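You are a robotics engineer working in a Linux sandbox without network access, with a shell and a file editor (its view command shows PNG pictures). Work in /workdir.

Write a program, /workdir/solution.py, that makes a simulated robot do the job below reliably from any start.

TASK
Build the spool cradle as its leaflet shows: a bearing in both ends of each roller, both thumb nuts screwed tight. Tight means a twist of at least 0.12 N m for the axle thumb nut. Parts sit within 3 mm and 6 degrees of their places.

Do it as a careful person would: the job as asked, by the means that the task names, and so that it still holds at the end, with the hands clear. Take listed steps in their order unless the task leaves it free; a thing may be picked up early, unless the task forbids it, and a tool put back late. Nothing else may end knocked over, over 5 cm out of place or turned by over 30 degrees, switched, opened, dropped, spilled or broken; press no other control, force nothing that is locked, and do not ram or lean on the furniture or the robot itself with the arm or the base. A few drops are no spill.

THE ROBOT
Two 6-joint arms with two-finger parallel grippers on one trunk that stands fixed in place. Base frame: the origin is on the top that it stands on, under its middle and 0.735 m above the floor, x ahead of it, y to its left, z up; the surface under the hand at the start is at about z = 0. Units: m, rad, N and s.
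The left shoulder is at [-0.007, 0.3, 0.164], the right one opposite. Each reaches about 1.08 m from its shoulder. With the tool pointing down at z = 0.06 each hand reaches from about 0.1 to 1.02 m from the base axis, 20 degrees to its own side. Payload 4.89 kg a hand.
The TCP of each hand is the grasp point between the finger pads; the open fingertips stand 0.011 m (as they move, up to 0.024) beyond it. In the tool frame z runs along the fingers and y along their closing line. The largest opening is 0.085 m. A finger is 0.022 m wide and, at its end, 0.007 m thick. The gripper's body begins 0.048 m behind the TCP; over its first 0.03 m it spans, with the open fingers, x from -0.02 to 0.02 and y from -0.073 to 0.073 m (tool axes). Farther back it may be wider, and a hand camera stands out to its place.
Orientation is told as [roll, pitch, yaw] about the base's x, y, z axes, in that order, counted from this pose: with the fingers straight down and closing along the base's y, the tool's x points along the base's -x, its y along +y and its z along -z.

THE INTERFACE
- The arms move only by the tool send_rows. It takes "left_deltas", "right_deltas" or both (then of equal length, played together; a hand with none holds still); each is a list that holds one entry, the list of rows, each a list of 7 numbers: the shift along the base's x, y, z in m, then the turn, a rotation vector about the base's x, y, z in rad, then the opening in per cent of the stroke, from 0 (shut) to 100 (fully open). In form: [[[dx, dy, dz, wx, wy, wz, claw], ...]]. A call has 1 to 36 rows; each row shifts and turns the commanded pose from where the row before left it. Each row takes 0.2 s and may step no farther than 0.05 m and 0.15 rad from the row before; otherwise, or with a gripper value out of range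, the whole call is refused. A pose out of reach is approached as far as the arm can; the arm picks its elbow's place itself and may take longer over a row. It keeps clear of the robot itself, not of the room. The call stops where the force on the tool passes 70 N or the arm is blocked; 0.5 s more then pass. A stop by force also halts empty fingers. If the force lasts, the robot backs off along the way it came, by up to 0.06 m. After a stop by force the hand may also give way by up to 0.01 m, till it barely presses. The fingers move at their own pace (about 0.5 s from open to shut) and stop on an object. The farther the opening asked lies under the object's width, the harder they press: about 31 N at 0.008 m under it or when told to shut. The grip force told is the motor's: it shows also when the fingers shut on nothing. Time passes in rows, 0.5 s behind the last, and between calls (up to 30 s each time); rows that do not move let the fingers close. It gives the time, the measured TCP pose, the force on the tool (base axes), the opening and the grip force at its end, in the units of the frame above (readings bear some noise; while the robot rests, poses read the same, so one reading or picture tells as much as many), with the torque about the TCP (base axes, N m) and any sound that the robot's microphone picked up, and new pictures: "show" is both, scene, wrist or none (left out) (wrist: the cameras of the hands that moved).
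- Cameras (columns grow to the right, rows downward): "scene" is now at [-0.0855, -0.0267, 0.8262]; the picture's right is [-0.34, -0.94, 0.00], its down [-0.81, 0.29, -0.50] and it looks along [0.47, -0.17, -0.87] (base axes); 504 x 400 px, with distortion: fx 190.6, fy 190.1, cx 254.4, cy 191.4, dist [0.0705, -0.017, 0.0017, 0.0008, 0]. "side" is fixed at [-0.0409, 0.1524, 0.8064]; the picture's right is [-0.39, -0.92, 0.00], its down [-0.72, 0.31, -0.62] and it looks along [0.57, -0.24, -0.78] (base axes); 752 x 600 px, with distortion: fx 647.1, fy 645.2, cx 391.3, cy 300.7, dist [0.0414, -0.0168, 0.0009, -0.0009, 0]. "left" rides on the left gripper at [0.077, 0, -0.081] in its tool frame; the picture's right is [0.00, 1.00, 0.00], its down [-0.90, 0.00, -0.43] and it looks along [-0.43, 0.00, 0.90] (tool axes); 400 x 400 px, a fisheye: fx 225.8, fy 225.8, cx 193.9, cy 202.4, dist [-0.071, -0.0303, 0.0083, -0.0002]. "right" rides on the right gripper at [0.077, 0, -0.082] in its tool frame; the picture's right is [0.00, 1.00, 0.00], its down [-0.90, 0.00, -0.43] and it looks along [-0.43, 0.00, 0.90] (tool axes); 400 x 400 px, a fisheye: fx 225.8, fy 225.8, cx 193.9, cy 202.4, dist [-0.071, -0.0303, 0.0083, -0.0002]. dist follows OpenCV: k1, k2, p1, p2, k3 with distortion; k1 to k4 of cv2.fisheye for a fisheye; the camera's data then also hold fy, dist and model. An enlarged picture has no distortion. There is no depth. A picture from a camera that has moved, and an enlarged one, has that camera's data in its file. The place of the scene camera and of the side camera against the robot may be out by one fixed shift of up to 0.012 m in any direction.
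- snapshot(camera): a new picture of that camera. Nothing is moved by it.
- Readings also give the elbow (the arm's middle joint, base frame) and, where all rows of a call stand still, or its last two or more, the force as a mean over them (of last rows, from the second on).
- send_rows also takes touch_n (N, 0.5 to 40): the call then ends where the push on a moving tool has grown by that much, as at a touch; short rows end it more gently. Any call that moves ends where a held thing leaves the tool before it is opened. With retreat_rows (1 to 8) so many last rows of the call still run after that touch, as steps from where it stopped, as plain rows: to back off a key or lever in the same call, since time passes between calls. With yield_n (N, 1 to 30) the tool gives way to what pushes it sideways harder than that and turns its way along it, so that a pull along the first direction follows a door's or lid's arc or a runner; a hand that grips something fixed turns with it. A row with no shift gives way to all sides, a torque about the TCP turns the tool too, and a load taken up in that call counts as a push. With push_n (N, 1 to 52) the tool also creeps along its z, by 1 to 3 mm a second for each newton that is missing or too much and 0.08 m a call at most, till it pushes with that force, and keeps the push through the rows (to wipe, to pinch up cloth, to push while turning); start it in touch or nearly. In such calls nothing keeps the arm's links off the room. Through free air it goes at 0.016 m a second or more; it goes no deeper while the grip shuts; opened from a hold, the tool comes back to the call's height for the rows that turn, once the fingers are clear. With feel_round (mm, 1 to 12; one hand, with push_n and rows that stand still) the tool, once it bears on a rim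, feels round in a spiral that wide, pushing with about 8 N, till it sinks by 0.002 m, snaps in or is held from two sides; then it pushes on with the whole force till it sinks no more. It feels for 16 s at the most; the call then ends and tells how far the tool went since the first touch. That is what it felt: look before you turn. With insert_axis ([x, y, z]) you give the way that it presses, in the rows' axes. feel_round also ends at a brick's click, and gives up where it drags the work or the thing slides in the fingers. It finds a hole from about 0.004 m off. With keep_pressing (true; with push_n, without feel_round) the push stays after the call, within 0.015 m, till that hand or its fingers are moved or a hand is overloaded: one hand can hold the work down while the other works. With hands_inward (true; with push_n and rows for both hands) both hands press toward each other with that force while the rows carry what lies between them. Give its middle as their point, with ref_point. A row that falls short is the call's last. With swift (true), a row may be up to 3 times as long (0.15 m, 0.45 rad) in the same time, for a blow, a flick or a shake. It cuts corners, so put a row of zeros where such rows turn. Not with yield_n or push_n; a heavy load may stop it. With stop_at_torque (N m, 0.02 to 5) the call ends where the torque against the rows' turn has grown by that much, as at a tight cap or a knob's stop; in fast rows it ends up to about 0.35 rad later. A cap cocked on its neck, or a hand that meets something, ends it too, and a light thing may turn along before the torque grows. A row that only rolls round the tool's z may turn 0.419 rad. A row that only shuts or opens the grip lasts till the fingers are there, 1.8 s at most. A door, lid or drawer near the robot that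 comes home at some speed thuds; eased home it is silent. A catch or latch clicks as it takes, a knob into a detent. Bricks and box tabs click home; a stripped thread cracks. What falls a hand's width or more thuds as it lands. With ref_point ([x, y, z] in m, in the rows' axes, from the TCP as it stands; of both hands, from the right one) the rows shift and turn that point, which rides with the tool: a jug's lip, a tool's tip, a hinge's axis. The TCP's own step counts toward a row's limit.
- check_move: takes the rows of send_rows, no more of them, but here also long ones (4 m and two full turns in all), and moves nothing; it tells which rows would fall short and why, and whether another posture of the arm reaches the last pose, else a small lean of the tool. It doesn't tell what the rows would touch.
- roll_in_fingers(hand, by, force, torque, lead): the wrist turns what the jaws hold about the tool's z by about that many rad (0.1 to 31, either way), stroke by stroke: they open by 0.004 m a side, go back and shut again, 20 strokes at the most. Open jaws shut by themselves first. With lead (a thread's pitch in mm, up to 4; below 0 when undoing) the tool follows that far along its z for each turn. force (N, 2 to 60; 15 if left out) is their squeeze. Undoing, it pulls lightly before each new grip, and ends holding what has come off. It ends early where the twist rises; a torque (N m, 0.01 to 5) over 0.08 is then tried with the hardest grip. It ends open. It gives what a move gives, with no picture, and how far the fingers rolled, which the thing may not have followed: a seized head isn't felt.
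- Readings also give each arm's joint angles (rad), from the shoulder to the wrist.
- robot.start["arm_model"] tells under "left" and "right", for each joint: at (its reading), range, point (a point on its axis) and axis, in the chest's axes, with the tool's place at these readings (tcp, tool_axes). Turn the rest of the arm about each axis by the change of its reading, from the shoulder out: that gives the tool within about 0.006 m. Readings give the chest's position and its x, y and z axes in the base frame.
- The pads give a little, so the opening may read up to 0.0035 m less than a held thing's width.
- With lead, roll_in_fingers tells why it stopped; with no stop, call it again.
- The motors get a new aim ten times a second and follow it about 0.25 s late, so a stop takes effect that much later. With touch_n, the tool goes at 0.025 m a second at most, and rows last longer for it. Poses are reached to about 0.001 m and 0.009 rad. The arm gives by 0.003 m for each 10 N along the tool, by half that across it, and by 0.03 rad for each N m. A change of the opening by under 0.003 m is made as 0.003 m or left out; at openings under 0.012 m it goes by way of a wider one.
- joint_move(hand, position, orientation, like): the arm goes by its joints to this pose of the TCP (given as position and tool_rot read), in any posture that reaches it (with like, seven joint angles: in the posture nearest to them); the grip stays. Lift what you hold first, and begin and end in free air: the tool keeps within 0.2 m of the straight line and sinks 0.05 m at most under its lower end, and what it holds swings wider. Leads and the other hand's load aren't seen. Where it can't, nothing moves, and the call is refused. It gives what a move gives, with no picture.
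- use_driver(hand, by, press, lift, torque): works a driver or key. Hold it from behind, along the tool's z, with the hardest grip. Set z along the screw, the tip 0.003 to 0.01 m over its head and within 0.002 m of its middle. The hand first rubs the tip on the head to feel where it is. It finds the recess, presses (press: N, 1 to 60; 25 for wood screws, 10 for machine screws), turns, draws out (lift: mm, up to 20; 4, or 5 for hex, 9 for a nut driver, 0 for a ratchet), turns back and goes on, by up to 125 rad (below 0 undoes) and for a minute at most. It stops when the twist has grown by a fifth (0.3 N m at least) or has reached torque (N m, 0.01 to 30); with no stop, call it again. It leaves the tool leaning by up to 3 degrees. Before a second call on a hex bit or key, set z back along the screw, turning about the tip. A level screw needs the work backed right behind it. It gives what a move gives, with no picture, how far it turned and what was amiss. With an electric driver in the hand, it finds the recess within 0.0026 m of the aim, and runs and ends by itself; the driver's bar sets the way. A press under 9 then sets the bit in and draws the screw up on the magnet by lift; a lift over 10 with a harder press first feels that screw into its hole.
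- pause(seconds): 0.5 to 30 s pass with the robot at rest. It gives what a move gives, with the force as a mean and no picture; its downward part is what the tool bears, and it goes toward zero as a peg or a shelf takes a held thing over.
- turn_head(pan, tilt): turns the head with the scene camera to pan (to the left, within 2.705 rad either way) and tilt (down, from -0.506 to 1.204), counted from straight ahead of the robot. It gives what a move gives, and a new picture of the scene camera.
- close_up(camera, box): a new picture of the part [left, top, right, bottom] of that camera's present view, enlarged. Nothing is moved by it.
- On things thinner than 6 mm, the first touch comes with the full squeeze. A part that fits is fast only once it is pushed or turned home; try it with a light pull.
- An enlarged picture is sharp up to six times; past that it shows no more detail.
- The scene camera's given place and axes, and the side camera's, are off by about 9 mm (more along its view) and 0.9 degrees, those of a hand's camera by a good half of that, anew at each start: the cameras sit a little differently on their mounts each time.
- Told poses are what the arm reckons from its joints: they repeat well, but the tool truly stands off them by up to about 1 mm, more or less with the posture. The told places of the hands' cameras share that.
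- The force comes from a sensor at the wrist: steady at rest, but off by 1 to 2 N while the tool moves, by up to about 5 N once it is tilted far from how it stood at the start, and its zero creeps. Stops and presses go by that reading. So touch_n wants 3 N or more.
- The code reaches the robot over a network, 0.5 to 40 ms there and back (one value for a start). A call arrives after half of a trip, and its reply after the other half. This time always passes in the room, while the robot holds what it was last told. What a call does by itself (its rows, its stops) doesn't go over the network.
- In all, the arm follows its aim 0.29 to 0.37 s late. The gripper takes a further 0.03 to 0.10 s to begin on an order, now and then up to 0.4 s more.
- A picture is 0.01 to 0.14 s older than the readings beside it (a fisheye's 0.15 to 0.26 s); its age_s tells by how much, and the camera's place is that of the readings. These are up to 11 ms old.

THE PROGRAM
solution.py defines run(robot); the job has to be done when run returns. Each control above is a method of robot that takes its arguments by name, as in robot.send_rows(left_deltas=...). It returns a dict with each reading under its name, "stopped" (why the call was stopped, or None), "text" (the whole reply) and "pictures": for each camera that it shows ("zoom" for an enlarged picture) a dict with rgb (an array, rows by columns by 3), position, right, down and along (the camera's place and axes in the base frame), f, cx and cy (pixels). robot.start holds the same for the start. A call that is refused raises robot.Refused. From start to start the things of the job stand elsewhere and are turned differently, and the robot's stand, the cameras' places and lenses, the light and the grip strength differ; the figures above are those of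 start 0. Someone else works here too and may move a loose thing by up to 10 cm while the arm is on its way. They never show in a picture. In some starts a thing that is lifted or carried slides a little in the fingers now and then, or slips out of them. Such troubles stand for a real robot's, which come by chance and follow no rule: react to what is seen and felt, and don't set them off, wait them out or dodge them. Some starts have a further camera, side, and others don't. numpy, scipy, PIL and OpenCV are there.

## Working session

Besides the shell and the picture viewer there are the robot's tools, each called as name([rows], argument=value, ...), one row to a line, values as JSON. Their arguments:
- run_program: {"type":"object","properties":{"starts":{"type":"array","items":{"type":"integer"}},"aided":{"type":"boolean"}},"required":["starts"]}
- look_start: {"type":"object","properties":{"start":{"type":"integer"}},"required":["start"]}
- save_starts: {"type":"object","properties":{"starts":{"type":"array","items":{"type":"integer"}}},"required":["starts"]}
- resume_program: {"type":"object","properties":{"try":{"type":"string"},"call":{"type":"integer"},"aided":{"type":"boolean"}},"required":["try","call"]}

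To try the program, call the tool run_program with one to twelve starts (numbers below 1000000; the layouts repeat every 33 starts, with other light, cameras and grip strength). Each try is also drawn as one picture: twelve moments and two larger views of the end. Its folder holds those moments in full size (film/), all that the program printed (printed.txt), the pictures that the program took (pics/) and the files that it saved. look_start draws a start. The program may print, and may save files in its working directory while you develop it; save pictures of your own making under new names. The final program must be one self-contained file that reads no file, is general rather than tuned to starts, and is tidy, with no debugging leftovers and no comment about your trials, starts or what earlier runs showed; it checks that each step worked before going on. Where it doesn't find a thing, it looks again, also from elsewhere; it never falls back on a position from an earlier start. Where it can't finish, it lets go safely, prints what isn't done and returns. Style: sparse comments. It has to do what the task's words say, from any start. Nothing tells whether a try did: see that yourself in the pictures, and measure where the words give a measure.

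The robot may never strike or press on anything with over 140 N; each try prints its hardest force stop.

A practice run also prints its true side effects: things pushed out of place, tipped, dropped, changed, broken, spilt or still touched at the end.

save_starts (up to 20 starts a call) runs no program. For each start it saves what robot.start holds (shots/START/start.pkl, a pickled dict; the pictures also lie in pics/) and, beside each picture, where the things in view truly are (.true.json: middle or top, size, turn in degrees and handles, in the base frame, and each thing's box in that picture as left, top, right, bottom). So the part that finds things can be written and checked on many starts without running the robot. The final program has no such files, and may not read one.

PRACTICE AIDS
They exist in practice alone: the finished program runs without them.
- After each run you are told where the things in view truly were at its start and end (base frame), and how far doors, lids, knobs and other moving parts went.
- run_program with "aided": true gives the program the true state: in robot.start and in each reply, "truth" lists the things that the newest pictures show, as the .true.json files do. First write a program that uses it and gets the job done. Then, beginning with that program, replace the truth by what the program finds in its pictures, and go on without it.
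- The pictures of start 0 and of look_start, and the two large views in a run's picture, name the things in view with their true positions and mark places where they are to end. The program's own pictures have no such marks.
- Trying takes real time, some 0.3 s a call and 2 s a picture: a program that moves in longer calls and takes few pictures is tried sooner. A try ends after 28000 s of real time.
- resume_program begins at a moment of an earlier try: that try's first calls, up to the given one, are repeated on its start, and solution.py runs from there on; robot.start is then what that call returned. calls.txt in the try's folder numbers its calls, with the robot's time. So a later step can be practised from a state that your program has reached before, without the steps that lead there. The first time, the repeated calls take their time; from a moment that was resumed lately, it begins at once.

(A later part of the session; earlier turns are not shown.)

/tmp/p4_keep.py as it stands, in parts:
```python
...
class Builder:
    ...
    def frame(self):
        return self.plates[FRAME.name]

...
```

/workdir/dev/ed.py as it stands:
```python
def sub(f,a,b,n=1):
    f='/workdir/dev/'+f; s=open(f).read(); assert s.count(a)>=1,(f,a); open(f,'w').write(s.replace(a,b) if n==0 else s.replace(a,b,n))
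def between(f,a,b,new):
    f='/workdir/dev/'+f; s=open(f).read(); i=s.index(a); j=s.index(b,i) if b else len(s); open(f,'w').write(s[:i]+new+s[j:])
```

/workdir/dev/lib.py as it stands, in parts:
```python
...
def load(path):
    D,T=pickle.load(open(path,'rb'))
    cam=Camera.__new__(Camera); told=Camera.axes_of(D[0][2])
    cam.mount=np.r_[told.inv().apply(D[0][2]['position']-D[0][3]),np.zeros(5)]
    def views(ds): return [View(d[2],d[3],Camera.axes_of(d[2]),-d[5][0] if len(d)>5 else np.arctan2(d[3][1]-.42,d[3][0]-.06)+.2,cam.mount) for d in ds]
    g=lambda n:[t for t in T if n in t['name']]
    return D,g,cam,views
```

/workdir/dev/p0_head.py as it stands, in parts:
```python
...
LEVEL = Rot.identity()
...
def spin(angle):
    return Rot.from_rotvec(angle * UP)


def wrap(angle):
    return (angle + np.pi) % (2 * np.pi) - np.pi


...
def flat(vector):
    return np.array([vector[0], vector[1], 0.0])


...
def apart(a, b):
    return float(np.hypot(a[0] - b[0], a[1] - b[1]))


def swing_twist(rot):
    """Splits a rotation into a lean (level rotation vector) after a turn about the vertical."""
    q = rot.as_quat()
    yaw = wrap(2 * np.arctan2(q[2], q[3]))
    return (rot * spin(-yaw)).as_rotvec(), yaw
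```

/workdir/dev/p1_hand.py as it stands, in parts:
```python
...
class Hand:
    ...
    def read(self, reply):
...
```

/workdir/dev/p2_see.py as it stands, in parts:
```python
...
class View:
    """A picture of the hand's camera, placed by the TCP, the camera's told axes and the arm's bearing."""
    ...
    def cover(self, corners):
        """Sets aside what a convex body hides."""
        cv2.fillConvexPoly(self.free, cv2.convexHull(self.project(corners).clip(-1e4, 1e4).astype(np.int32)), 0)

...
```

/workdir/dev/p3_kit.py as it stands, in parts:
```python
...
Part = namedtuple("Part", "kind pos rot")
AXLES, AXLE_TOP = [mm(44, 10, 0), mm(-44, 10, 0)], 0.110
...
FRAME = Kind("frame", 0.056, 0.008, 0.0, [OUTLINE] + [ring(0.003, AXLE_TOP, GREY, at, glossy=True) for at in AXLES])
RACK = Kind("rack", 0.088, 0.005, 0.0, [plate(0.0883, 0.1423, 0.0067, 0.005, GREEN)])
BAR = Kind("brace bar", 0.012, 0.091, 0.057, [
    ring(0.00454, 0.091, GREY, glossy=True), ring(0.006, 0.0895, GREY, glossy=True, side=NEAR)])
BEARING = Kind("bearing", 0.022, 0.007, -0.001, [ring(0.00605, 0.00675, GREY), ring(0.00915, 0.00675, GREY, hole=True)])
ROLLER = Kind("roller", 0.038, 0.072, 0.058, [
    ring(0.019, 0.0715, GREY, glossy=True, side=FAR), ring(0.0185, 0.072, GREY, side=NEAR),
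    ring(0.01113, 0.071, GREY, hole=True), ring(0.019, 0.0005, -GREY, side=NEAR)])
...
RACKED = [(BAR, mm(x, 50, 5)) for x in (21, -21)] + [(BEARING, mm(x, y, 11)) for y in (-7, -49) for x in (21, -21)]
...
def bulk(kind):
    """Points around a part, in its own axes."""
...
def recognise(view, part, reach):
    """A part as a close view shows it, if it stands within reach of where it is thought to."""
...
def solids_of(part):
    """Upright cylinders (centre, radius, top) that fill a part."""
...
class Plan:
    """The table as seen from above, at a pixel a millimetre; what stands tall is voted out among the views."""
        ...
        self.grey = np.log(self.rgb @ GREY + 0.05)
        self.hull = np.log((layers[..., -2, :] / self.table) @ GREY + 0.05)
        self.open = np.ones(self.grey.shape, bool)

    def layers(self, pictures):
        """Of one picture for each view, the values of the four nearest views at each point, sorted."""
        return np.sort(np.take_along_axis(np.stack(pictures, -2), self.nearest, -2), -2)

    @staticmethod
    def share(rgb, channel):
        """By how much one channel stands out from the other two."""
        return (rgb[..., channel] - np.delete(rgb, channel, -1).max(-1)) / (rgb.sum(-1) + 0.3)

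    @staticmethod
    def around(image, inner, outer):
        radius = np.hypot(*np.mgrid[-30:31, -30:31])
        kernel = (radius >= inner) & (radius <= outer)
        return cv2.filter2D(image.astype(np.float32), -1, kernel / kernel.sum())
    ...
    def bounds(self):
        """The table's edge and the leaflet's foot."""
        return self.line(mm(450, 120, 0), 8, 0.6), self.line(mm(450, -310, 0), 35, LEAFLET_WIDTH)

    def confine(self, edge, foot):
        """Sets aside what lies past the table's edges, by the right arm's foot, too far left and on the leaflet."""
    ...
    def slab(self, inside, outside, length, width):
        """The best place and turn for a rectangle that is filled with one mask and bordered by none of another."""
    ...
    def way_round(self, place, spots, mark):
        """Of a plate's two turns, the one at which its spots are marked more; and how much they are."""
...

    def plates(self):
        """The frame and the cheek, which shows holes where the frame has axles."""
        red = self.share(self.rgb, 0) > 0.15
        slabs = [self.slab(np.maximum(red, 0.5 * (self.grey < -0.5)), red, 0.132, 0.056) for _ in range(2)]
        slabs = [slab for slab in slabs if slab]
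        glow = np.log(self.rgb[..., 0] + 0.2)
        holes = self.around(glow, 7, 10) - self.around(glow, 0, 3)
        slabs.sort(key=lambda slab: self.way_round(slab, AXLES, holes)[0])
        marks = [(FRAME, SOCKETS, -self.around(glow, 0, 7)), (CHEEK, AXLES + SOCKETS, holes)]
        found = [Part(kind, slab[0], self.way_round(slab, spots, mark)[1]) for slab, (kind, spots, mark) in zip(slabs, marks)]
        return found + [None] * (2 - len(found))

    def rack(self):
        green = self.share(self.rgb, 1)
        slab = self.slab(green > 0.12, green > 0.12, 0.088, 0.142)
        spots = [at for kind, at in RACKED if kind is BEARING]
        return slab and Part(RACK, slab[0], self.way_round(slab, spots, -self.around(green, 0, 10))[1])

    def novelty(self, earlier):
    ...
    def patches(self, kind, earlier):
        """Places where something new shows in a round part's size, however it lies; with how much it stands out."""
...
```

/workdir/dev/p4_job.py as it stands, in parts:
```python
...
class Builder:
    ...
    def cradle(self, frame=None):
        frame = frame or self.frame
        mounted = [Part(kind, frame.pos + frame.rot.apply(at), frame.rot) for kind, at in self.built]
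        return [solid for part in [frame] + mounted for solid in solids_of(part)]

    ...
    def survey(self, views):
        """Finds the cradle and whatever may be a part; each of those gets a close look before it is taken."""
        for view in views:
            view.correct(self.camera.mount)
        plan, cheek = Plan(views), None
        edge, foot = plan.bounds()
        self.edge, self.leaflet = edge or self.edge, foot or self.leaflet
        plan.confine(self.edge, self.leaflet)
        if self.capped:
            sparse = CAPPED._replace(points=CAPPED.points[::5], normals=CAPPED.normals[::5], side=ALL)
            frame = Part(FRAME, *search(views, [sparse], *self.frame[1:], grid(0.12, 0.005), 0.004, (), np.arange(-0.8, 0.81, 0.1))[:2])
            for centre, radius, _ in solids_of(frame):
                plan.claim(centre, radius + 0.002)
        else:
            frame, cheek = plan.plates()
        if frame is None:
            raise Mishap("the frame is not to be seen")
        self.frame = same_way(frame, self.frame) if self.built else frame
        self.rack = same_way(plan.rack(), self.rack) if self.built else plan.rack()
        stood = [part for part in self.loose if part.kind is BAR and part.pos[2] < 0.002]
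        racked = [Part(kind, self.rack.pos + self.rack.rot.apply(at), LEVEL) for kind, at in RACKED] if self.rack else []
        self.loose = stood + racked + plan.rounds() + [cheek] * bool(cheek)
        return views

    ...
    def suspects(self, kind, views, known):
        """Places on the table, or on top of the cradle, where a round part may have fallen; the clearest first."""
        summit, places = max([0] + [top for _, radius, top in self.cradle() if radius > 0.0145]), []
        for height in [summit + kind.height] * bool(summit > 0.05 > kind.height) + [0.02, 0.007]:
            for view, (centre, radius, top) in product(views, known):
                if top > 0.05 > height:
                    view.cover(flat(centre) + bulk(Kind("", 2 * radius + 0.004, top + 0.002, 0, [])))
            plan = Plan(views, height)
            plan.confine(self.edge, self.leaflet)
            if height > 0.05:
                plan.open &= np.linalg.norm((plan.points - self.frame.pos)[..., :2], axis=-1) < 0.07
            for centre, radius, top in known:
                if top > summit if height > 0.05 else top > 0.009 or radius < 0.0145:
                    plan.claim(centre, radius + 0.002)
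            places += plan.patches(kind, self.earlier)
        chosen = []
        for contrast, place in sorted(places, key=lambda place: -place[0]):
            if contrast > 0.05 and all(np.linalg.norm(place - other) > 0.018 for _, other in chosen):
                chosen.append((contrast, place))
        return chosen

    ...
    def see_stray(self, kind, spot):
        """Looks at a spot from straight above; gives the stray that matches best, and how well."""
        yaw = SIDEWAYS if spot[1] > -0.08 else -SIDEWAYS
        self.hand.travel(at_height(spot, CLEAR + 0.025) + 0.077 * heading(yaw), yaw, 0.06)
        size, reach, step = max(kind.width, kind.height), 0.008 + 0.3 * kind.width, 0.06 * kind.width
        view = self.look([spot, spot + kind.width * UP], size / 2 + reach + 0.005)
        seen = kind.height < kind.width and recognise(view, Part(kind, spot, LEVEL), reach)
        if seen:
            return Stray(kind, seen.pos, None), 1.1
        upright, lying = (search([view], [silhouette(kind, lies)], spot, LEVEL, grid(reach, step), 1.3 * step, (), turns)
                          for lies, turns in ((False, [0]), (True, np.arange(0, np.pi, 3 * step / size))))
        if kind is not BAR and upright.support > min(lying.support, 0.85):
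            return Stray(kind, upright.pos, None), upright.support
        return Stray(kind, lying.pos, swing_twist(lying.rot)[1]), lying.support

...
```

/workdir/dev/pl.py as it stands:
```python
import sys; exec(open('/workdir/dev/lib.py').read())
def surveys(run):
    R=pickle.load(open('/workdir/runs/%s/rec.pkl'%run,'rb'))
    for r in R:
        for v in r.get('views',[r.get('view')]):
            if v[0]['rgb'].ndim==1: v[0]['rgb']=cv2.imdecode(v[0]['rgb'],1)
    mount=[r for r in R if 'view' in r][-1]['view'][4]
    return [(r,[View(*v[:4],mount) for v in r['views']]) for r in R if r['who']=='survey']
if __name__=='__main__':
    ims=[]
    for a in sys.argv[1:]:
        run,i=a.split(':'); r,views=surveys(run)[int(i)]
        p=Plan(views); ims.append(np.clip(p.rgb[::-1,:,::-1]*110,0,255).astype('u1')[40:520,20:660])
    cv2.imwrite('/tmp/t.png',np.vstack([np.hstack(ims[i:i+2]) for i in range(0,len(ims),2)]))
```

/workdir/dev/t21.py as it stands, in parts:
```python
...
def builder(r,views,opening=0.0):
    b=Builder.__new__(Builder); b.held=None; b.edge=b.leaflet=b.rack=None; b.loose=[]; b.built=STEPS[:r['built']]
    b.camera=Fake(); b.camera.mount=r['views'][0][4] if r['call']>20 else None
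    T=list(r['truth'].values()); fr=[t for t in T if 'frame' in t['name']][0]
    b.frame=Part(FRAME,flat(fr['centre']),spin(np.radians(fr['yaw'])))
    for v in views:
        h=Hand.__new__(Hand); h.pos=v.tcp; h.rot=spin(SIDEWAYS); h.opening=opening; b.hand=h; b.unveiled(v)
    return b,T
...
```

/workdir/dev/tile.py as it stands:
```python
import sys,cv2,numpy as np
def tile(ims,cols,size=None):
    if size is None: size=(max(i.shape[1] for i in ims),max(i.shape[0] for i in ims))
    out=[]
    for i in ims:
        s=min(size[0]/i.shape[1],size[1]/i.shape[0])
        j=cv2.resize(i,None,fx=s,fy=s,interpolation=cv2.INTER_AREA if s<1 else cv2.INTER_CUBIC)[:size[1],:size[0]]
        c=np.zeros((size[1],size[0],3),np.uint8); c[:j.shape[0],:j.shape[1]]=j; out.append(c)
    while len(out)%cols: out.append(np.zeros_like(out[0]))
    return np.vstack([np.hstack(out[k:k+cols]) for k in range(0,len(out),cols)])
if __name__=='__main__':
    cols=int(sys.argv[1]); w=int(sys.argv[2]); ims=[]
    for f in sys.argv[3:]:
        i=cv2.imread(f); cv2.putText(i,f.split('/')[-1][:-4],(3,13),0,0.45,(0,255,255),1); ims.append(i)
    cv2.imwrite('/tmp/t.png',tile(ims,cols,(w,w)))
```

```bash
cd /workdir; cat dev/lib.py | head -40; cat dev/t21.py; python3 dev/pl.py 046_start143:0 046_start143:-1 046_start143:-10 046_start143:-13
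```

```text
import pickle,sys,glob
for f in sorted(glob.glob('/workdir/dev/p[0-8]_*.py')): exec(compile(open(f).read(),f,'exec'))
from tile import tile
np.set_printoptions(precision=2, suppress=True, linewidth=170)
def overlay(view,shape,pos,rot,solids=(),im=None,col=(0,255,255)):
    if im is None: im=np.clip(view.rgb[...,::-1],0,255).astype('u1').copy()
    for e in shape:
        s=view.shown(e,pos,rot,solids)
        for u in view.project(pos+rot.apply(e.points))[s]: cv2.circle(im,tuple((u*16).astype(int).tolist()),10,col,-1,cv2.LINE_AA,4)
    return im
class Fake: pass
def load(path):
    D,T=pickle.load(open(path,'rb'))
    cam=Camera.__new__(Camera); told=Camera.axes_of(D[0][2])
    cam.mount=np.r_[told.inv().apply(D[0][2]['position']-D[0][3]),np.zeros(5)]
    def views(ds): return [View(d[2],d[3],Camera.axes_of(d[2]),-d[5][0] if len(d)>5 else np.arctan2(d[3][1]-.42,d[3][0]-.06)+.2,cam.mount) for d in ds]
    g=lambda n:[t for t in T if n in t['name']]
    return D,g,cam,views
import sys; exec(open('/workdir/dev/pl.py').read().split("if __name__")[0])
KEY={'brace bar':'brace bar','bearing':'sealed','roller':'flanged','spacer':'spacer','thumb nut':'nut'}
def builder(r,views,opening=0.0):
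    b=Builder.__new__(Builder); b.held=None; b.edge=b.leaflet=b.rack=None; b.loose=[]; b.built=STEPS[:r['built']]
    b.camera=Fake(); b.camera.mount=r['views'][0][4] if r['call']>20 else None
    T=list(r['truth'].values()); fr=[t for t in T if 'frame' in t['name']][0]
    b.frame=Part(FRAME,flat(fr['centre']),spin(np.radians(fr['yaw'])))
    for v in views:
        h=Hand.__new__(Hand); h.pos=v.tcp; h.rot=spin(SIDEWAYS); h.opening=opening; b.hand=h; b.unveiled(v)
    return b,T
if __name__=='__main__':
  ims=[]
  for run in sys.argv[1:]:
    seen=set()
    for i,(r,views) in enumerate(surveys(run)):
        if r['call']<45 or not r['truth']: continue
        b,T=builder(r,views); kind=STEPS[r['built']][0]
        if kind is CHEEK: continue
        mine=[t for t in T if KEY[kind.name] in t['name']]
        b.survey(views)
        up=lambda p:any(apart(p.pos,t['centre'])<0.008 and (t['tilt']<4 or t['tilt']>176) for t in mine)
        false=[p.pos[:2]*1e3 for p in b.loose if p.kind is kind and not up(p) and p.pos[2]<0.002]
        b.loose=[p for p in b.loose if p.kind is not kind or up(p)]
        known=[p.pos for p in b.loose if p.kind is kind]+[b.on_frame(at) for k,at in b.built if k is kind]
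        strays=[t for t in mine if all(apart(t['centre'],p)>0.008 for p in known)]
        key=str([np.round(t['centre'],2) for t in strays])
        if not strays or key in seen: continue
        seen.add(key); S=b.suspects(kind,views)
        for t in strays:
            d=[apart(t['centre'],p) for c,p in S]; hit=[(k,'%.2f'%S[k][0],int(d[k]*1e3)) for k in range(len(S)) if d[k]<0.008+0.3*kind.width+0.002]
            print(run,i,kind.name,(np.array(t['centre'])*1e3).astype(int),int(t['tilt']),'n',len(S),'hits',hit[:2],'top',['%.2f'%c for c,p in S[:4]],'false',len(false))
```

View /tmp/t.png

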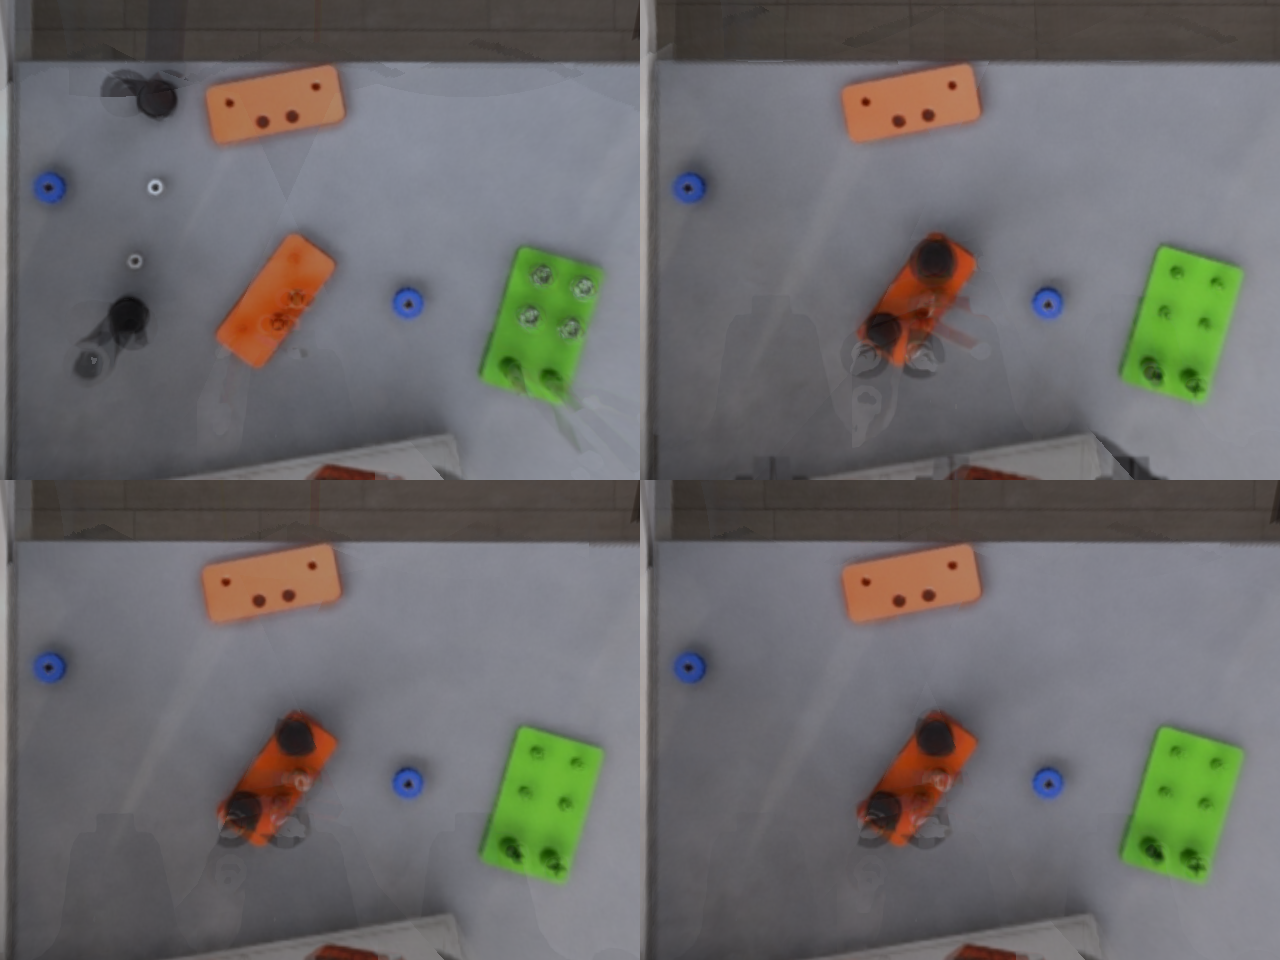

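```bash
cd /workdir; cat > dev/t31.py <<'E'
import sys; exec(open('/workdir/dev/pl.py').read().split("if __name__")[0])
for run in sys.argv[1:]:
  for i,(r,views) in enumerate(surveys(run)):
    p=Plan(views); e,f=p.bounds()
    s=lambda l: None if l is None else '%s %.1f'%((l[0][:2]*1e3).astype(int),np.degrees(swing_twist(l[1])[1]))
    p.confine(e,f); fr,ch=p.plates()
    print(i,r['call'],r['built'],'edge',s(e),'foot',s(f),'frame',s(fr and fr[1:]),'cheek',s(ch and ch[1:]))
E
python3 dev/t31.py 046_start143
```

```text
0 14 0 edge [570  87] 0.0 foot [ 354 -318] 9.0 frame [ 384 -152] 54.0 cheek None
1 74 1 edge [570  87] 0.0 foot [ 353 -317] 9.0 frame [ 384 -152] 54.0 cheek None
2 111 1 edge [470  87] 0.0 foot [ 353 -316] 9.5 frame [ 384 -152] 54.0 cheek None
3 134 1 edge [570  87] 0.0 foot [ 353 -316] 9.5 frame [ 384 -152] 54.0 cheek None
4 157 1 edge [570  87] 0.0 foot [ 353 -317] 9.5 frame [ 384 -152] 54.0 cheek None
5 198 1 edge [570  87] 0.0 foot [ 353 -317] 9.5 frame [ 384 -152] 54.0 cheek None
6 248 2 edge [570  87] 0.0 foot [ 353 -316] 9.5 frame [ 384 -152] 54.0 cheek None
7 368 4 edge [570  87] 0.0 foot [ 353 -316] 9.5 frame [ 386 -150] 54.0 cheek None
8 408 4 edge [462  87] 0.0 foot [ 353 -316] 9.5 frame [ 386 -150] 54.0 cheek None
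9 447 4 edge [462  87] 0.0 foot [ 353 -316] 9.5 frame [ 386 -150] 54.0 cheek None
10 615 9 edge [462  87] 0.0 foot [ 353 -317] 9.5 frame [ 388 -148] 54.0 cheek None
11 644 9 edge [570  87] 0.0 foot [ 353 -317] 9.5 frame [366  42] 9.0 cheek [ 388 -148] 54.0
12 668 9 edge [502  87] 0.0 foot [ 353 -317] 9.5 frame [ 388 -150] 54.0 cheek None
13 686 10 edge [482  87] 0.0 foot [ 354 -318] 9.0 frame [ 386 -150] 54.0 cheek None
14 698 10 edge [518  87] 0.0 foot [ 353 -316] 9.5 frame [ 388 -148] 54.0 cheek None
15 710 10 edge [502  87] 0.0 foot [ 353 -317] 9.5 frame [ 388 -150] 54.0 cheek None
16 722 10 edge [454  87] 0.0 foot [ 353 -317] 9.5 frame [372  42] 9.0 cheek [ 388 -150] -126.0
17 737 10 edge [570  88] 0.0 foot [ 345 -318] 9.5 frame [ 388 -148] 54.0 cheek None
18 749 10 edge [570  87] 0.0 foot [ 353 -317] 9.5 frame [ 388 -150] 54.0 cheek None
19 761 10 edge [570  87] 0.0 foot [ 353 -317] 9.5 frame [ 388 -150] 54.0 cheek None
20 773 10 edge [570  87] 0.0 foot [ 353 -316] 9.5 frame [ 388 -148] 51.0 cheek None
21 785 10 edge [570  86] 0.0 foot [ 353 -317] 9.5 frame [ 388 -150] 54.0 cheek None
22 797 10 edge [570  87] 0.0 foot [ 353 -317] 9.5 frame [ 388 -150] 54.0 cheek None
23 809 10 edge [570  88] 0.0 foot [ 353 -316] 9.5 frame [ 388 -148] 51.0 cheek None
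```

```bash
cd /workdir; ls runs | wc -l; ls -la runs/*/rec.pkl | wc -l; cat > dev/t32.py <<'E'
import sys,os; exec(open('/workdir/dev/pl.py').read().split("if __name__")[0])
from multiprocessing import Pool
def one(run):
    try: r,views=surveys(run)[0]
    except Exception as e: return None
    if r['call']>20 or not r['truth']: return None
    p=Plan(views); e,f=p.bounds(); p.confine(e,f)
    T=list(r['truth'].values()); out=[]; rest=p.open.copy()
    red=p.share(p.rgb,0); green=p.share(p.rgb,1); blue=p.share(p.rgb,2)
    for key,L,W,im in (('frame',.132,.056,red),('cheek',.132,.056,red),('rack',.088,.142,green),('nut',.022,.022,blue)):
        t=[t for t in T if key in t['name'] and (key=='frame' or 'frame' not in t['name'])]
        if not t: return None
        t=t[0]; own=abs((p.points-t['centre'])@spin(np.radians(t['yaw'])).as_matrix())
        if key=='rack' and t['size'][0]>t['size'][1]: L,W=W,L
        m=(own[...,0]<L/2-.003)&(own[...,1]<W/2-.003); out.append('%s %.2f %.2f'%(key,*np.percentile(im[m],[25,50])))
    for t in T:
        if t['centre'][0]>.1: rest&=np.linalg.norm((p.points-t['centre'])[...,:2],axis=-1)>np.hypot(*t['size'][:2])/2+.01
    return run+' '+' '.join(out)+' table r %.2f g %.2f b %.2f'%tuple(np.percentile(im[rest],99) for im in (red,green,blue))
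runs={}
for d in sorted(os.listdir('/workdir/runs')):
    if os.path.exists('/workdir/runs/%s/rec.pkl'%d) and d>='020': runs.setdefault(d.split('start')[1],[]).append(d)
def first(ds):
    for d in ds[::-1]:
        o=one(d)
        if o: return o
with Pool(4) as P:
    for o in P.map(first,list(runs.values())):
        if o: print(o)
E
nproc; time python3 dev/t32.py
```

```text
111
55
2multiprocessing.pool.RemoteTraceback: 
"""
Traceback (most recent call last):
  File "/workdir/dev/t32.py", line 24, in first
    o=one(d)
  File "/workdir/dev/t32.py", line 6, in one
    if r['call']>20 or not r['truth']: return None
       ~^^^^^^^^
KeyError: 'call'
"""

The above exception was the direct cause of the following exception:

Traceback (most recent call last):
  File "/workdir/dev/t32.py", line 27, in <module>
    for o in P.map(first,list(runs.values())):
             ~~~~~^^^^^^^^^^^^^^^^^^^^^^^^^^^
KeyError: 'call'

real	0m26.208s
user	0m46.136s
sys	0m3.309s
```

```bash
cd /workdir; sed -i "s/if r\['call'\]>20 or/if r.get('call',0)>20 or/" dev/t32.py; time python3 dev/t32.py 2>&1 | tail -50
```

```text
031_start1 frame 0.38 0.39 cheek 0.38 0.38 rack 0.17 0.21 nut 0.12 0.22 table r -0.01 g -0.00 b 0.01
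025_start0 frame 0.38 0.39 cheek 0.30 0.31 rack 0.16 0.21 nut 0.13 0.20 table r -0.00 g 0.00 b 0.02
028_start2 frame 0.38 0.39 cheek 0.33 0.34 rack 0.18 0.22 nut 0.14 0.23 table r -0.01 g -0.00 b 0.02
024_start3 frame 0.36 0.37 cheek 0.35 0.35 rack 0.17 0.21 nut 0.09 0.20 table r 0.00 g 0.00 b 0.01
024_start4 frame 0.36 0.38 cheek 0.33 0.35 rack 0.17 0.22 nut 0.13 0.21 table r 0.01 g 0.00 b 0.02
028_start10 frame 0.39 0.40 cheek 0.35 0.36 rack 0.18 0.24 nut 0.12 0.22 table r -0.02 g 0.00 b 0.02
028_start5 frame 0.38 0.39 cheek 0.30 0.31 rack 0.18 0.22 nut 0.10 0.21 table r -0.00 g -0.00 b 0.02
028_start9 frame 0.39 0.40 cheek 0.28 0.29 rack 0.18 0.23 nut 0.11 0.19 table r -0.01 g -0.00 b 0.03
031_start33 frame 0.40 0.41 cheek 0.40 0.41 rack 0.18 0.24 nut 0.13 0.21 table r -0.01 g 0.00 b 0.02
034_start36 frame 0.34 0.36 cheek 0.31 0.32 rack 0.18 0.23 nut 0.12 0.20 table r 0.00 g 0.00 b 0.02
031_start37 frame 0.39 0.40 cheek 0.33 0.36 rack 0.18 0.22 nut 0.12 0.20 table r 0.00 g 0.00 b 0.02
031_start38 frame 0.37 0.38 cheek 0.29 0.30 rack 0.18 0.22 nut 0.14 0.21 table r -0.01 g -0.00 b 0.02
031_start39 frame 0.33 0.35 cheek 0.31 0.31 rack 0.16 0.21 nut 0.12 0.19 table r 0.00 g 0.00 b 0.01
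031_start40 frame 0.39 0.40 cheek 0.36 0.37 rack 0.17 0.22 nut 0.11 0.19 table r -0.02 g -0.01 b 0.02
031_start41 frame 0.26 0.29 cheek 0.22 0.22 rack 0.16 0.20 nut 0.05 0.13 table r 0.00 g 0.00 b 0.02
031_start42 frame 0.26 0.30 cheek 0.20 0.22 rack 0.18 0.22 nut 0.10 0.18 table r -0.01 g -0.00 b 0.02
031_start43 frame 0.38 0.39 cheek 0.35 0.36 rack 0.18 0.23 nut 0.09 0.20 table r -0.01 g 0.00 b 0.02
032_start66 frame 0.38 0.39 cheek 0.39 0.40 rack 0.17 0.22 nut 0.10 0.20 table r -0.01 g 0.00 b 0.02
033_start69 frame 0.34 0.39 cheek 0.35 0.36 rack 0.18 0.22 nut -0.33 -0.17 table r -0.02 g -0.01 b 0.02
032_start73 frame 0.39 0.39 cheek 0.34 0.36 rack 0.18 0.22 nut 0.06 0.17 table r -0.02 g -0.01 b 0.03
032_start75 frame 0.35 0.38 cheek 0.24 0.26 rack 0.18 0.22 nut 0.06 0.16 table r 0.00 g 0.00 b 0.02
039_start11 frame 0.36 0.37 cheek 0.29 0.31 rack 0.16 0.23 nut 0.10 0.18 table r -0.02 g -0.00 b 0.03
046_start132 frame 0.37 0.38 cheek 0.37 0.39 rack 0.19 0.24 nut 0.18 0.23 table r -0.01 g 0.01 b 0.03
046_start133 frame 0.38 0.39 cheek 0.37 0.38 rack 0.17 0.21 nut 0.14 0.20 table r -0.02 g -0.01 b 0.02
046_start135 frame 0.35 0.36 cheek 0.33 0.34 rack 0.16 0.20 nut 0.09 0.18 table r 0.00 g 0.00 b 0.01
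046_start136 frame 0.37 0.39 cheek 0.36 0.37 rack 0.16 0.21 nut 0.12 0.17 table r -0.01 g 0.01 b 0.03
046_start137 frame 0.39 0.40 cheek 0.38 0.40 rack 0.16 0.20 nut 0.11 0.18 table r -0.01 g -0.00 b 0.02
046_start138 frame 0.37 0.38 cheek 0.34 0.35 rack 0.16 0.21 nut 0.16 0.22 table r -0.01 g -0.00 b 0.02
046_start141 frame 0.37 0.39 cheek 0.36 0.37 rack 0.17 0.22 nut 0.09 0.16 table r 0.00 g 0.00 b 0.01
046_start143 frame 0.24 0.27 cheek 0.13 0.14 rack 0.15 0.20 nut 0.13 0.19 table r -0.01 g -0.01 b 0.03
real	0m31.287s
user	0m53.938s
sys	0m2.797s
```

```bash
cd /workdir; cp dev/p3_kit.py dev/old_p3_v8.txt; cp dev/p4_job.py dev/old_p4_v8.txt; cat > dev/t33.py <<'E'
import sys,os; exec(open('/workdir/dev/pl.py').read().split("if __name__")[0])
from multiprocessing import Pool
TH=(0.15,0.1,0.07,0.05)
def one(run):
    try: S=surveys(run)
    except Exception as e: return []
    out=[]; seen=set()
    for r,views in S:
        if not r['truth'] or r.get('built',0)>10 or r.get('built',0) in seen: continue
        seen.add(r.get('built',0))
        p=Plan(views); e,f=p.bounds(); p.confine(e,f); o=p.open.copy(); T=list(r['truth'].values()); row=[]
        for th in TH:
            p.open=o.copy()
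            red = p.share(p.rgb, 0) > th
            slabs = [p.slab(np.maximum(red, 0.5 * (p.grey < -0.5)), red, 0.132, 0.056) for _ in range(2)]
            g=p.share(p.rgb,1)>min(th,0.12); slabs.append(p.slab(g,g,.088,.142))
            for key in ('frame','cheek','rack'):
                t=[t for t in T if key in t['name'] and (key=='frame' or 'frame' not in t['name'])]
                row.append(min([99]+[1e3*apart(s[0],t[0]['centre']) for s in slabs if s]) if t else np.nan)
        out.append((run,r.get('built',0),row))
    return out
runs=[d for d in sorted(os.listdir('/workdir/runs')) if os.path.exists('/workdir/runs/%s/rec.pkl'%d) and d>='028']
with Pool(2) as P: R=sum(P.map(one,runs),[])
A=np.array([r[2] for r in R]); print(len(A)); print(np.nanmedian(A,0)); print(np.nanpercentile(A,95,0)); print(np.nanmax(A,0))
for r in R:
    if np.nanmax(r[2])>7: print(r[0],r[1],np.round(r[2]))
E
time python3 dev/t33.py
```

```text
75
[ 2.    2.    3.16  2.    1.41  3.16  2.    2.    2.83 99.   99.    2.83]
[ 3.16 99.    4.23  3.3   2.47  4.23 99.   99.    4.12 99.   99.   99.  ]
[ 4.47 99.    5.    4.47  3.61  5.1  99.   99.    5.   99.   99.   99.  ]
028_start2 0 [ 1.  2.  2.  1.  2.  2.  1.  2.  2. 99. 99.  2.]
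031_start1 0 [ 2.  2.  3.  2.  2.  3.  2.  2.  3. 99. 99.  3.]
031_start1 5 [ 3.  2.  3.  3.  2.  3.  3.  2.  3.  4. 99.  3.]
031_start33 0 [ 2.  1.  4.  2.  1.  4. 99. 99.  4. 99. 99.  2.]
031_start33 8 [ 4.  1.  4.  4.  1.  4.  4. 99.  2.  4. 99.  2.]
031_start36 0 [ 2.  2.  4.  2.  2.  4.  2.  2.  4. 99.  4.  4.]
031_start36 1 [ 2.  2.  4.  2.  2.  4.  2.  2.  4. 99.  4.  4.]
031_start38 0 [ 2.  2.  3.  2.  2.  3.  2.  2.  3. 99. 99.  3.]
031_start39 0 [ 1.  0.  2.  1.  2.  2.  1.  2.  2. 99. 99.  2.]
031_start39 3 [ 1.  0.  2.  1.  2.  2.  1.  2.  2. 99. 99.  2.]
031_start40 0 [ 1.  1.  3.  1.  1.  3.  1.  3.  3. 99.  5.  3.]
032_start66 0 [ 1.  1.  4.  2.  1.  4.  1.  1.  4. 99. 99.  2.]
035_start36 1 [ 2.  2.  4.  2.  2.  4.  2.  2.  4. 99.  4.  4.]
036_start44 5 [ 2.  1.  4.  2.  1.  4.  2.  1.  4. 99. 99.  2.]
037_start44 5 [ 0.  1.  5.  2.  1.  5. 99.  1.  5. 99. 99.  2.]
039_start11 0 [ 2.  3.  4.  2.  1.  4.  2.  1.  4.  2. 99.  4.]
046_start132 0 [ 2.  1.  4.  2.  1.  4.  2.  1.  2. 99. 99. 99.]
046_start132 1 [ 2.  1.  2.  2.  1.  2.  2.  2.  2. 99. 99. 99.]
046_start132 3 [ 2.  1.  2.  2.  1.  2.  1. 99.  2. 99. 99. 99.]
046_start132 6 [ 3.  1.  3.  3.  1.  1.  5. 99.  1.  5. 99. 99.]
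046_start132 7 [ 3.  1.  3.  3.  1.  3.  3. 99.  1.  5. 99.  3.]
046_start132 8 [ 3.  1.  3.  3.  1.  3.  5.  1.  1.  5. 99. 99.]
046_start133 0 [ 0.  1.  1.  0.  1.  1.  0.  1.  1. 99. 99.  1.]
046_start133 2 [ 1.  2.  1.  1.  1.  1.  3.  4.  1. 99. 99.  1.]
046_start133 6 [ 2.  2.  1.  2.  1.  1.  4. 99.  1.  4. 99.  1.]
046_start133 10 [ 2.  1.  1.  2.  1.  1.  4. 99.  1.  6. 99.  1.]
046_start135 0 [ 3.  2.  4.  2.  2.  4.  2.  4.  4. 99.  4.  4.]
046_start135 3 [ 3.  2.  4.  3.  2.  4. 99.  4.  4. 99.  4.  4.]
046_start135 4 [ 2.  2.  4.  4.  2.  4.  3.  2.  4. 99.  4.  4.]
046_start135 8 [ 3.  2.  4.  4.  2.  2.  3.  4.  4. 99. 99.  2.]
046_start135 9 [ 3.  2.  4.  3.  2.  4.  3.  2.  4. 99.  4.  4.]
046_start136 0 [ 1.  2.  4.  2.  2.  4. 99. 99.  4. 99. 99.  8.]
046_start136 1 [ 2.  2.  4.  2.  2.  4. 99.  1.  4. 99. 99.  2.]
046_start137 0 [ 2.  2.  3.  2.  2.  3.  3. 99.  1. 99. 99.  1.]
046_start137 1 [ 0.  1.  3.  0.  1.  1.  2.  1.  1. 99. 99.  1.]
046_start137 2 [ 0.  1.  3.  2.  1.  1.  2.  1.  1. 99. 99.  1.]
046_start137 6 [ 3.  1.  3.  3.  1.  3.  3. 99.  1.  5. 99.  1.]
046_start137 8 [ 3.  1.  3.  3.  1.  1.  3. 99.  1.  5. 99.  1.]
046_start137 9 [ 1.  1.  3.  3.  1.  1.  3.  1.  1.  5. 99.  1.]
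046_start137 10 [ 3.  0.  3.  3.  0.  3.  3.  0.  1.  5. 99.  1.]
046_start138 0 [ 1.  2.  3.  1.  2.  3.  1.  2.  3. 99. 99.  3.]
046_start138 1 [ 1.  2.  3.  1.  2.  3.  1.  2.  3. 99. 99.  3.]
046_start138 4 [ 3.  2.  3.  3.  2.  3.  3.  2.  3.  3. 99.  3.]
046_start138 5 [ 3.  2.  3.  3.  2.  3.  3.  2.  3.  3. 99.  3.]
046_start138 6 [ 3.  2.  3.  3.  2.  3.  6.  2.  3.  4. 99.  3.]
046_start138 7 [ 4.  2.  3.  4.  2.  3.  4.  2.  3.  4. 99.  3.]
046_start138 10 [ 3.  3.  3.  3.  4.  3. 99. 99.  3. 99. 99.  3.]
046_start141 0 [ 2.  1.  4.  2.  1.  2.  2.  4.  2. 99. 99.  2.]
046_start141 3 [ 1.  1.  2.  1.  1.  2.  1.  4.  2.  1. 99.  2.]
046_start141 6 [ 1.  1.  2.  1.  1.  2. 99.  4.  2. 99. 99.  2.]
046_start141 7 [ 2.  1.  2.  2.  1.  2.  2.  4.  2. 99. 99.  2.]
046_start143 0 [ 2. 99.  4.  2.  1.  4.  2.  1.  4. 99. 99.  4.]
046_start143 1 [ 2. 99.  4.  2.  1.  4.  2.  1.  4. 99. 99.  2.]
046_start143 2 [ 2. 99.  4.  2.  3.  4.  2.  1.  4. 99. 99.  2.]
046_start143 4 [ 2. 99.  4.  1.  1.  4.  1.  1.  4. 99. 99.  4.]
046_start143 9 [ 3. 99.  4.  3.  1.  4. 99.  1.  4. 99. 99.  2.]
046_start143 10 [ 2. 99.  4.  2.  1.  4. 99.  1.  4. 99. 99.  2.]
real	5m56.742s
user	9m29.268s
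sys	0m3.880s
```

```bash
cd /workdir; python3 - <<'E'
import sys; sys.path.insert(0,'dev')
from ed import *
sub('p3_kit.py','''    @staticmethod
    def around(image''','''    def painted(self, channel):
        """Where a channel stands out; glare pales the paint, so this goes by the strongest colour nearby."""
        share = self.share(self.rgb, channel).astype(np.float32)
        return share > np.maximum(0.05, 0.42 * cv2.dilate(cv2.blur(share, (7, 7)), np.ones((35, 35))))

    @staticmethod
    def around(image''')
sub('p3_kit.py','''    def plates(self):
        """The frame and the cheek, which shows holes where the frame has axles."""
        red = self.share(self.rgb, 0) > 0.15
''','''    def plates(self, known=None):
        """The frame and the cheek, which shows holes where the frame has axles, or is farther from a known frame."""
        red = self.painted(0)
''')
sub('p3_kit.py','''slabs.sort(key=lambda slab: self.way_round(slab, AXLES, holes)[0])''','''slabs.sort(key=lambda slab: apart(slab[0], known.pos) if known else self.way_round(slab, AXLES, holes)[0])''')
sub('p3_kit.py','''        green = self.share(self.rgb, 1)
        slab = self.slab(green > 0.12, green > 0.12, 0.088, 0.142)
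        spots = [at for kind, at in RACKED if kind is BEARING]
        return slab and Part(RACK, slab[0], self.way_round(slab, spots, -self.around(green, 0, 10))[1])
''','''        green = self.painted(1)
        slab = self.slab(green, green, 0.088, 0.142)
        spots = [at for kind, at in RACKED if kind is BEARING]
        return slab and Part(RACK, slab[0], self.way_round(slab, spots, -self.around(self.share(self.rgb, 1), 0, 10))[1])
''')
sub('p4_job.py','frame, cheek = plan.plates()','frame, cheek = plan.plates(self.frame if self.built else None)')
E
cat > dev/t33.py <<'E'
import sys,os; exec(open('/workdir/dev/pl.py').read().split("if __name__")[0])
from multiprocessing import Pool
cv2.setNumThreads(1)
_slab=Plan.slab
def one(run):
    try: S=surveys(run)
    except Exception as e: return []
    out=[]; seen=set()
    for r,views in S:
        if not r['truth'] or r.get('built',0)>10 or r.get('built',0) in seen: continue
        seen.add(r.get('built',0))
        p=Plan(views); e,f=p.bounds(); p.confine(e,f); T=list(r['truth'].values()); row=[]
        get=lambda key:([t for t in T if key in t['name'] and (key=='frame' or 'frame' not in t['name'])] or [None])[0]
        known=Part(FRAME,np.array(get('frame')['centre']),LEVEL) if r.get('built',0) and get('frame') else None
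        for key,s in zip(('frame','cheek','rack'),p.plates(known)+[p.rack()]):
            t=get(key)
            row+=[np.nan]*2 if not t else [99,99] if not s else [1e3*apart(s.pos,t['centre']),abs(np.degrees(wrap(swing_twist(s.rot)[1]-np.radians(t['yaw']))))]
        out.append((run,r.get('built',0),row))
    return out
runs=[d for d in sorted(os.listdir('/workdir/runs')) if os.path.exists('/workdir/runs/%s/rec.pkl'%d) and d>=sys.argv[1]]
with Pool(2) as P: R=sum(P.map(one,runs,1),[])
A=np.array([r[2] for r in R]); print(len(A)); print(np.nanmedian(A,0)); print(np.nanpercentile(A,95,0)); print(np.nanmax(A,0))
for r in R:
    if np.nanmax(r[2])>7: print(r[0],r[1],np.round(r[2]))
E
time python3 dev/t33.py 028
```

```text
75
[2.   1.   2.   1.   3.16 1.  ]
[  3.16 179.3   40.77  99.     4.23 178.  ]
[  3.61 180.    99.   179.     5.1  179.  ]
028_start10 9 [  1.   0.   1.   2.   3. 179.]
031_start33 8 [  2. 180.   1.   1.   4.   1.]
046_start132 6 [  3. 180.   1.   1.   3.   0.]
046_start132 7 [  3. 180.   1.   1.   3.   0.]
046_start132 8 [  3. 180.   1.   1.   3.   0.]
046_start133 6 [  2. 177.   1.   2.   1.   0.]
046_start133 10 [  1. 178.   1.   0.   1.   0.]
046_start135 9 [  3.   2.   2.   1.   4. 178.]
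046_start137 6 [  1. 179.   1.   1.   1.   1.]
046_start137 8 [  1. 179.   1.   1.   1.   1.]
046_start137 9 [  1. 179.   1.   1.   1.   1.]
046_start137 10 [  1. 179.   0.   0.   3.   1.]
046_start138 6 [  3. 179.   2.   1.   3.   1.]
046_start138 7 [  3. 178.   2.   1.   3. 179.]
046_start138 10 [  2.   1.   3.   1.   3. 179.]
046_start141 6 [  1. 179.   1.   2.   2.   0.]
046_start141 7 [  2. 179.   1.   2.   2.   0.]
046_start143 0 [ 2.  0. 99. 99.  4.  2.]
046_start143 1 [  2.   0.  16. 179.   4.   2.]
046_start143 2 [  2.   0.  15. 179.   4.   2.]
046_start143 4 [ 2.  0. 99. 99.  4.  2.]
046_start143 9 [  2.   0.  99.  99.   4. 178.]
046_start143 10 [  2.   0.  99.  99.   4. 178.]
real	1m56.207s
user	3m39.058s
sys	0m3.416s
```

```bash
cd /workdir; cat > dev/t34.py <<'E'
import sys,os; exec(open('/workdir/dev/pl.py').read().split("if __name__")[0])
ims=[]
for run in sys.argv[1:]:
    r,views=surveys(run)[0]; p=Plan(views); p.confine(*p.bounds())
    s=p.share(p.rgb,0); ims+= [np.clip(s*600+60,0,255).astype('u1')[::-1][40:520,20:660], (p.painted(0)*150+p.open*100).astype('u1')[::-1][40:520,20:660]]
    print(np.round(s[400:500:3,291],2))
cv2.imwrite('/tmp/t.png',np.vstack([np.hstack(ims[i:i+2]) for i in range(0,len(ims),2)]))
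E
python3 dev/t34.py 046_start143
```

```text
[-0.03 -0.03 -0.02 -0.    0.03  0.1   0.14  0.15  0.15  0.16  0.16  0.15  0.14  0.15  0.15  0.15  0.15  0.15  0.15  0.15  0.14  0.14  0.14  0.14  0.12  0.11  0.04 -0.01
 -0.01 -0.    0.03  0.03  0.03  0.02]
```

View /tmp/t.png

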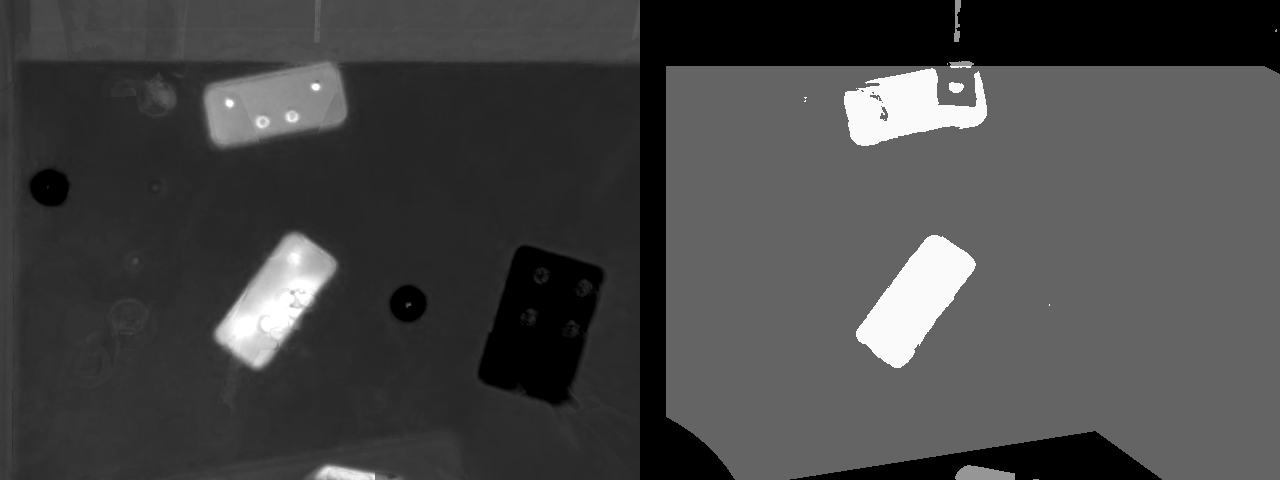

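```bash
cd /workdir; sed -i 's/0.42 \* cv2.dilate(cv2.blur(share, (7, 7)), np.ones((35, 35)))/0.45 * cv2.dilate(cv2.blur(share, (25, 25)), np.ones((55, 55)))/' dev/p3_kit.py; sed -i 's/if np.nanmax(r\[2\])>7/if np.nanmax(np.array(r[2])[[0,2,3,4] if r[1] else range(6)])>6/' dev/t33.py; time python3 dev/t33.py 028
```

```text
75
[2.   1.   1.41 1.   3.16 1.  ]
[  3.16 179.3    2.47   2.     4.47 178.  ]
[  4.47 180.     3.16   3.     5.1  179.  ]
real	1m42.208s
user	3m13.304s
sys	0m3.539s
```

```bash
cd /workdir; python3 - <<'E'
import sys; sys.path.insert(0,'dev')
from ed import *
sub('p4_job.py','''        for height in [summit + kind.height] * bool(summit > 0.05 > kind.height) + [0.02, 0.007]:
''','''        levels = [(summit + kind.height, kind)] * bool(summit > 0.05 > kind.height) + [(0.02, kind), (0.007, kind)]
        for height, form in levels + [(0.045, kind._replace(height=kind.width))] * (kind is BAR):
''')
sub('p4_job.py','places += plan.patches(kind, self.earlier)','places += plan.patches(form, self.earlier)')
sub('p4_job.py','seen = kind.height < kind.width and recognise(','seen = kind is not ROLLER and recognise(')
E
cat > dev/t35.py <<'E'
import sys; sys.path.insert(0,'/workdir/dev'); from t21 import *
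for run in sys.argv[1:]:
    R0=pickle.load(open('/workdir/runs/%s/rec.pkl'%run,'rb')); seen=set(); S=surveys(run); r0,v0=S[0]
    for r,views in S:
        if r['call']<45 or not r['truth'] or r['built']>1: continue
        b,T=builder(r,views); kind=BAR
        b.earlier=[View(*v[:4],b.camera.mount) for v in r0['views']]
        for v in b.earlier:
            for t in r0['truth'].values():
                if KEY[kind.name] in t['name']: v.cover(flat(t['centre'])+1.1*bulk(kind))
        mine=[t for t in T if KEY[kind.name] in t['name']]; key=str([np.round(t['centre'],2) for t in mine])
        if key in seen: continue
        seen.add(key); b.survey(views)
        up=lambda p:any(apart(p.pos,t['centre'])<0.008 and (t['tilt']<4 or t['tilt']>176) for t in mine)
        b.loose=[p for p in b.loose if p.kind is not kind or up(p)]
        known=b.cradle()+[s for p in b.loose if p.kind is kind for s in solids_of(p)]
        lost=[t for t in mine if not any(apart(s[0],t['centre'])<0.008 and s[2]>0.006 and (t['tilt']<4 or t['tilt']>176) for s in known)]
        if not lost: continue
        c=lost[0]['centre']; res=b.suspects(kind,views,known)
        print(run,kind.name,lost[0]['tilt'],(np.array(c)*1e3).astype(int),' '.join(('*%.2f(%d,z%d)'%(s,apart(p,c)*1e3,p[2]*1e3) if apart(p,c)<0.04 else '%.2f'%s) for s,p in res))
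E
python3 dev/t35.py 046_start132 046_start133 046_start136 046_start137 046_start138 046_start141 046_start143
```

```text
046_start132 brace bar 90 [ 456 -146    6] *0.14(8,z20) *0.08(21,z45) 0.08 *0.08(20,z45)
046_start132 brace bar 0 [ 401 -100   46] 0.07 0.06 0.06 0.05
046_start132 brace bar 90 [ 474 -146    6] *0.13(7,z7) *0.07(30,z45) 0.06 0.06 *0.05(9,z45)
046_start132 brace bar 0 [ 400 -100   46] 0.08 0.07
046_start136 brace bar 0 [ 603 -132   46] *0.10(3,z45) 0.09 0.07
046_start137 brace bar 90 [ 488 -152    6] *0.11(2,z7) 0.07 0.06 *0.05(11,z45) *0.05(8,z45)
046_start137 brace bar 0 [439 -99  46] 0.09 *0.06(28,z7) 0.06 0.05
046_start138 brace bar 106 [ 402 -184   18] *0.18(12,z20) *0.16(31,z45) *0.14(28,z45) *0.11(21,z45)
046_start138 brace bar 90 [360  19   6] 0.06 *0.06(4,z7)
046_start138 brace bar 0 [360  19  46] 
046_start138 brace bar 75 [ 395 -189   17] *0.19(13,z20) *0.17(25,z45) *0.15(25,z45) *0.07(21,z45)
046_start138 brace bar 90 [360 -13   6] *0.07(9,z7)
046_start141 brace bar 90 [ 364 -211    6] *0.16(2,z7) *0.14(13,z45) *0.11(10,z45) 0.11 0.07 0.07
046_start141 brace bar 0 [ 261 -140   46] 0.11 *0.11(2,z45) 0.09
046_start143 brace bar 90 [ 479 -211    6] 0.09 *0.08(33,z45) *0.07(14,z7) *0.05(17,z45)
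046_start143 brace bar 90 [538 -40   6] *0.05(20,z45)
046_start143 brace bar 180 [540 -19  46] 0.24 0.12 0.12 0.10 0.05
```

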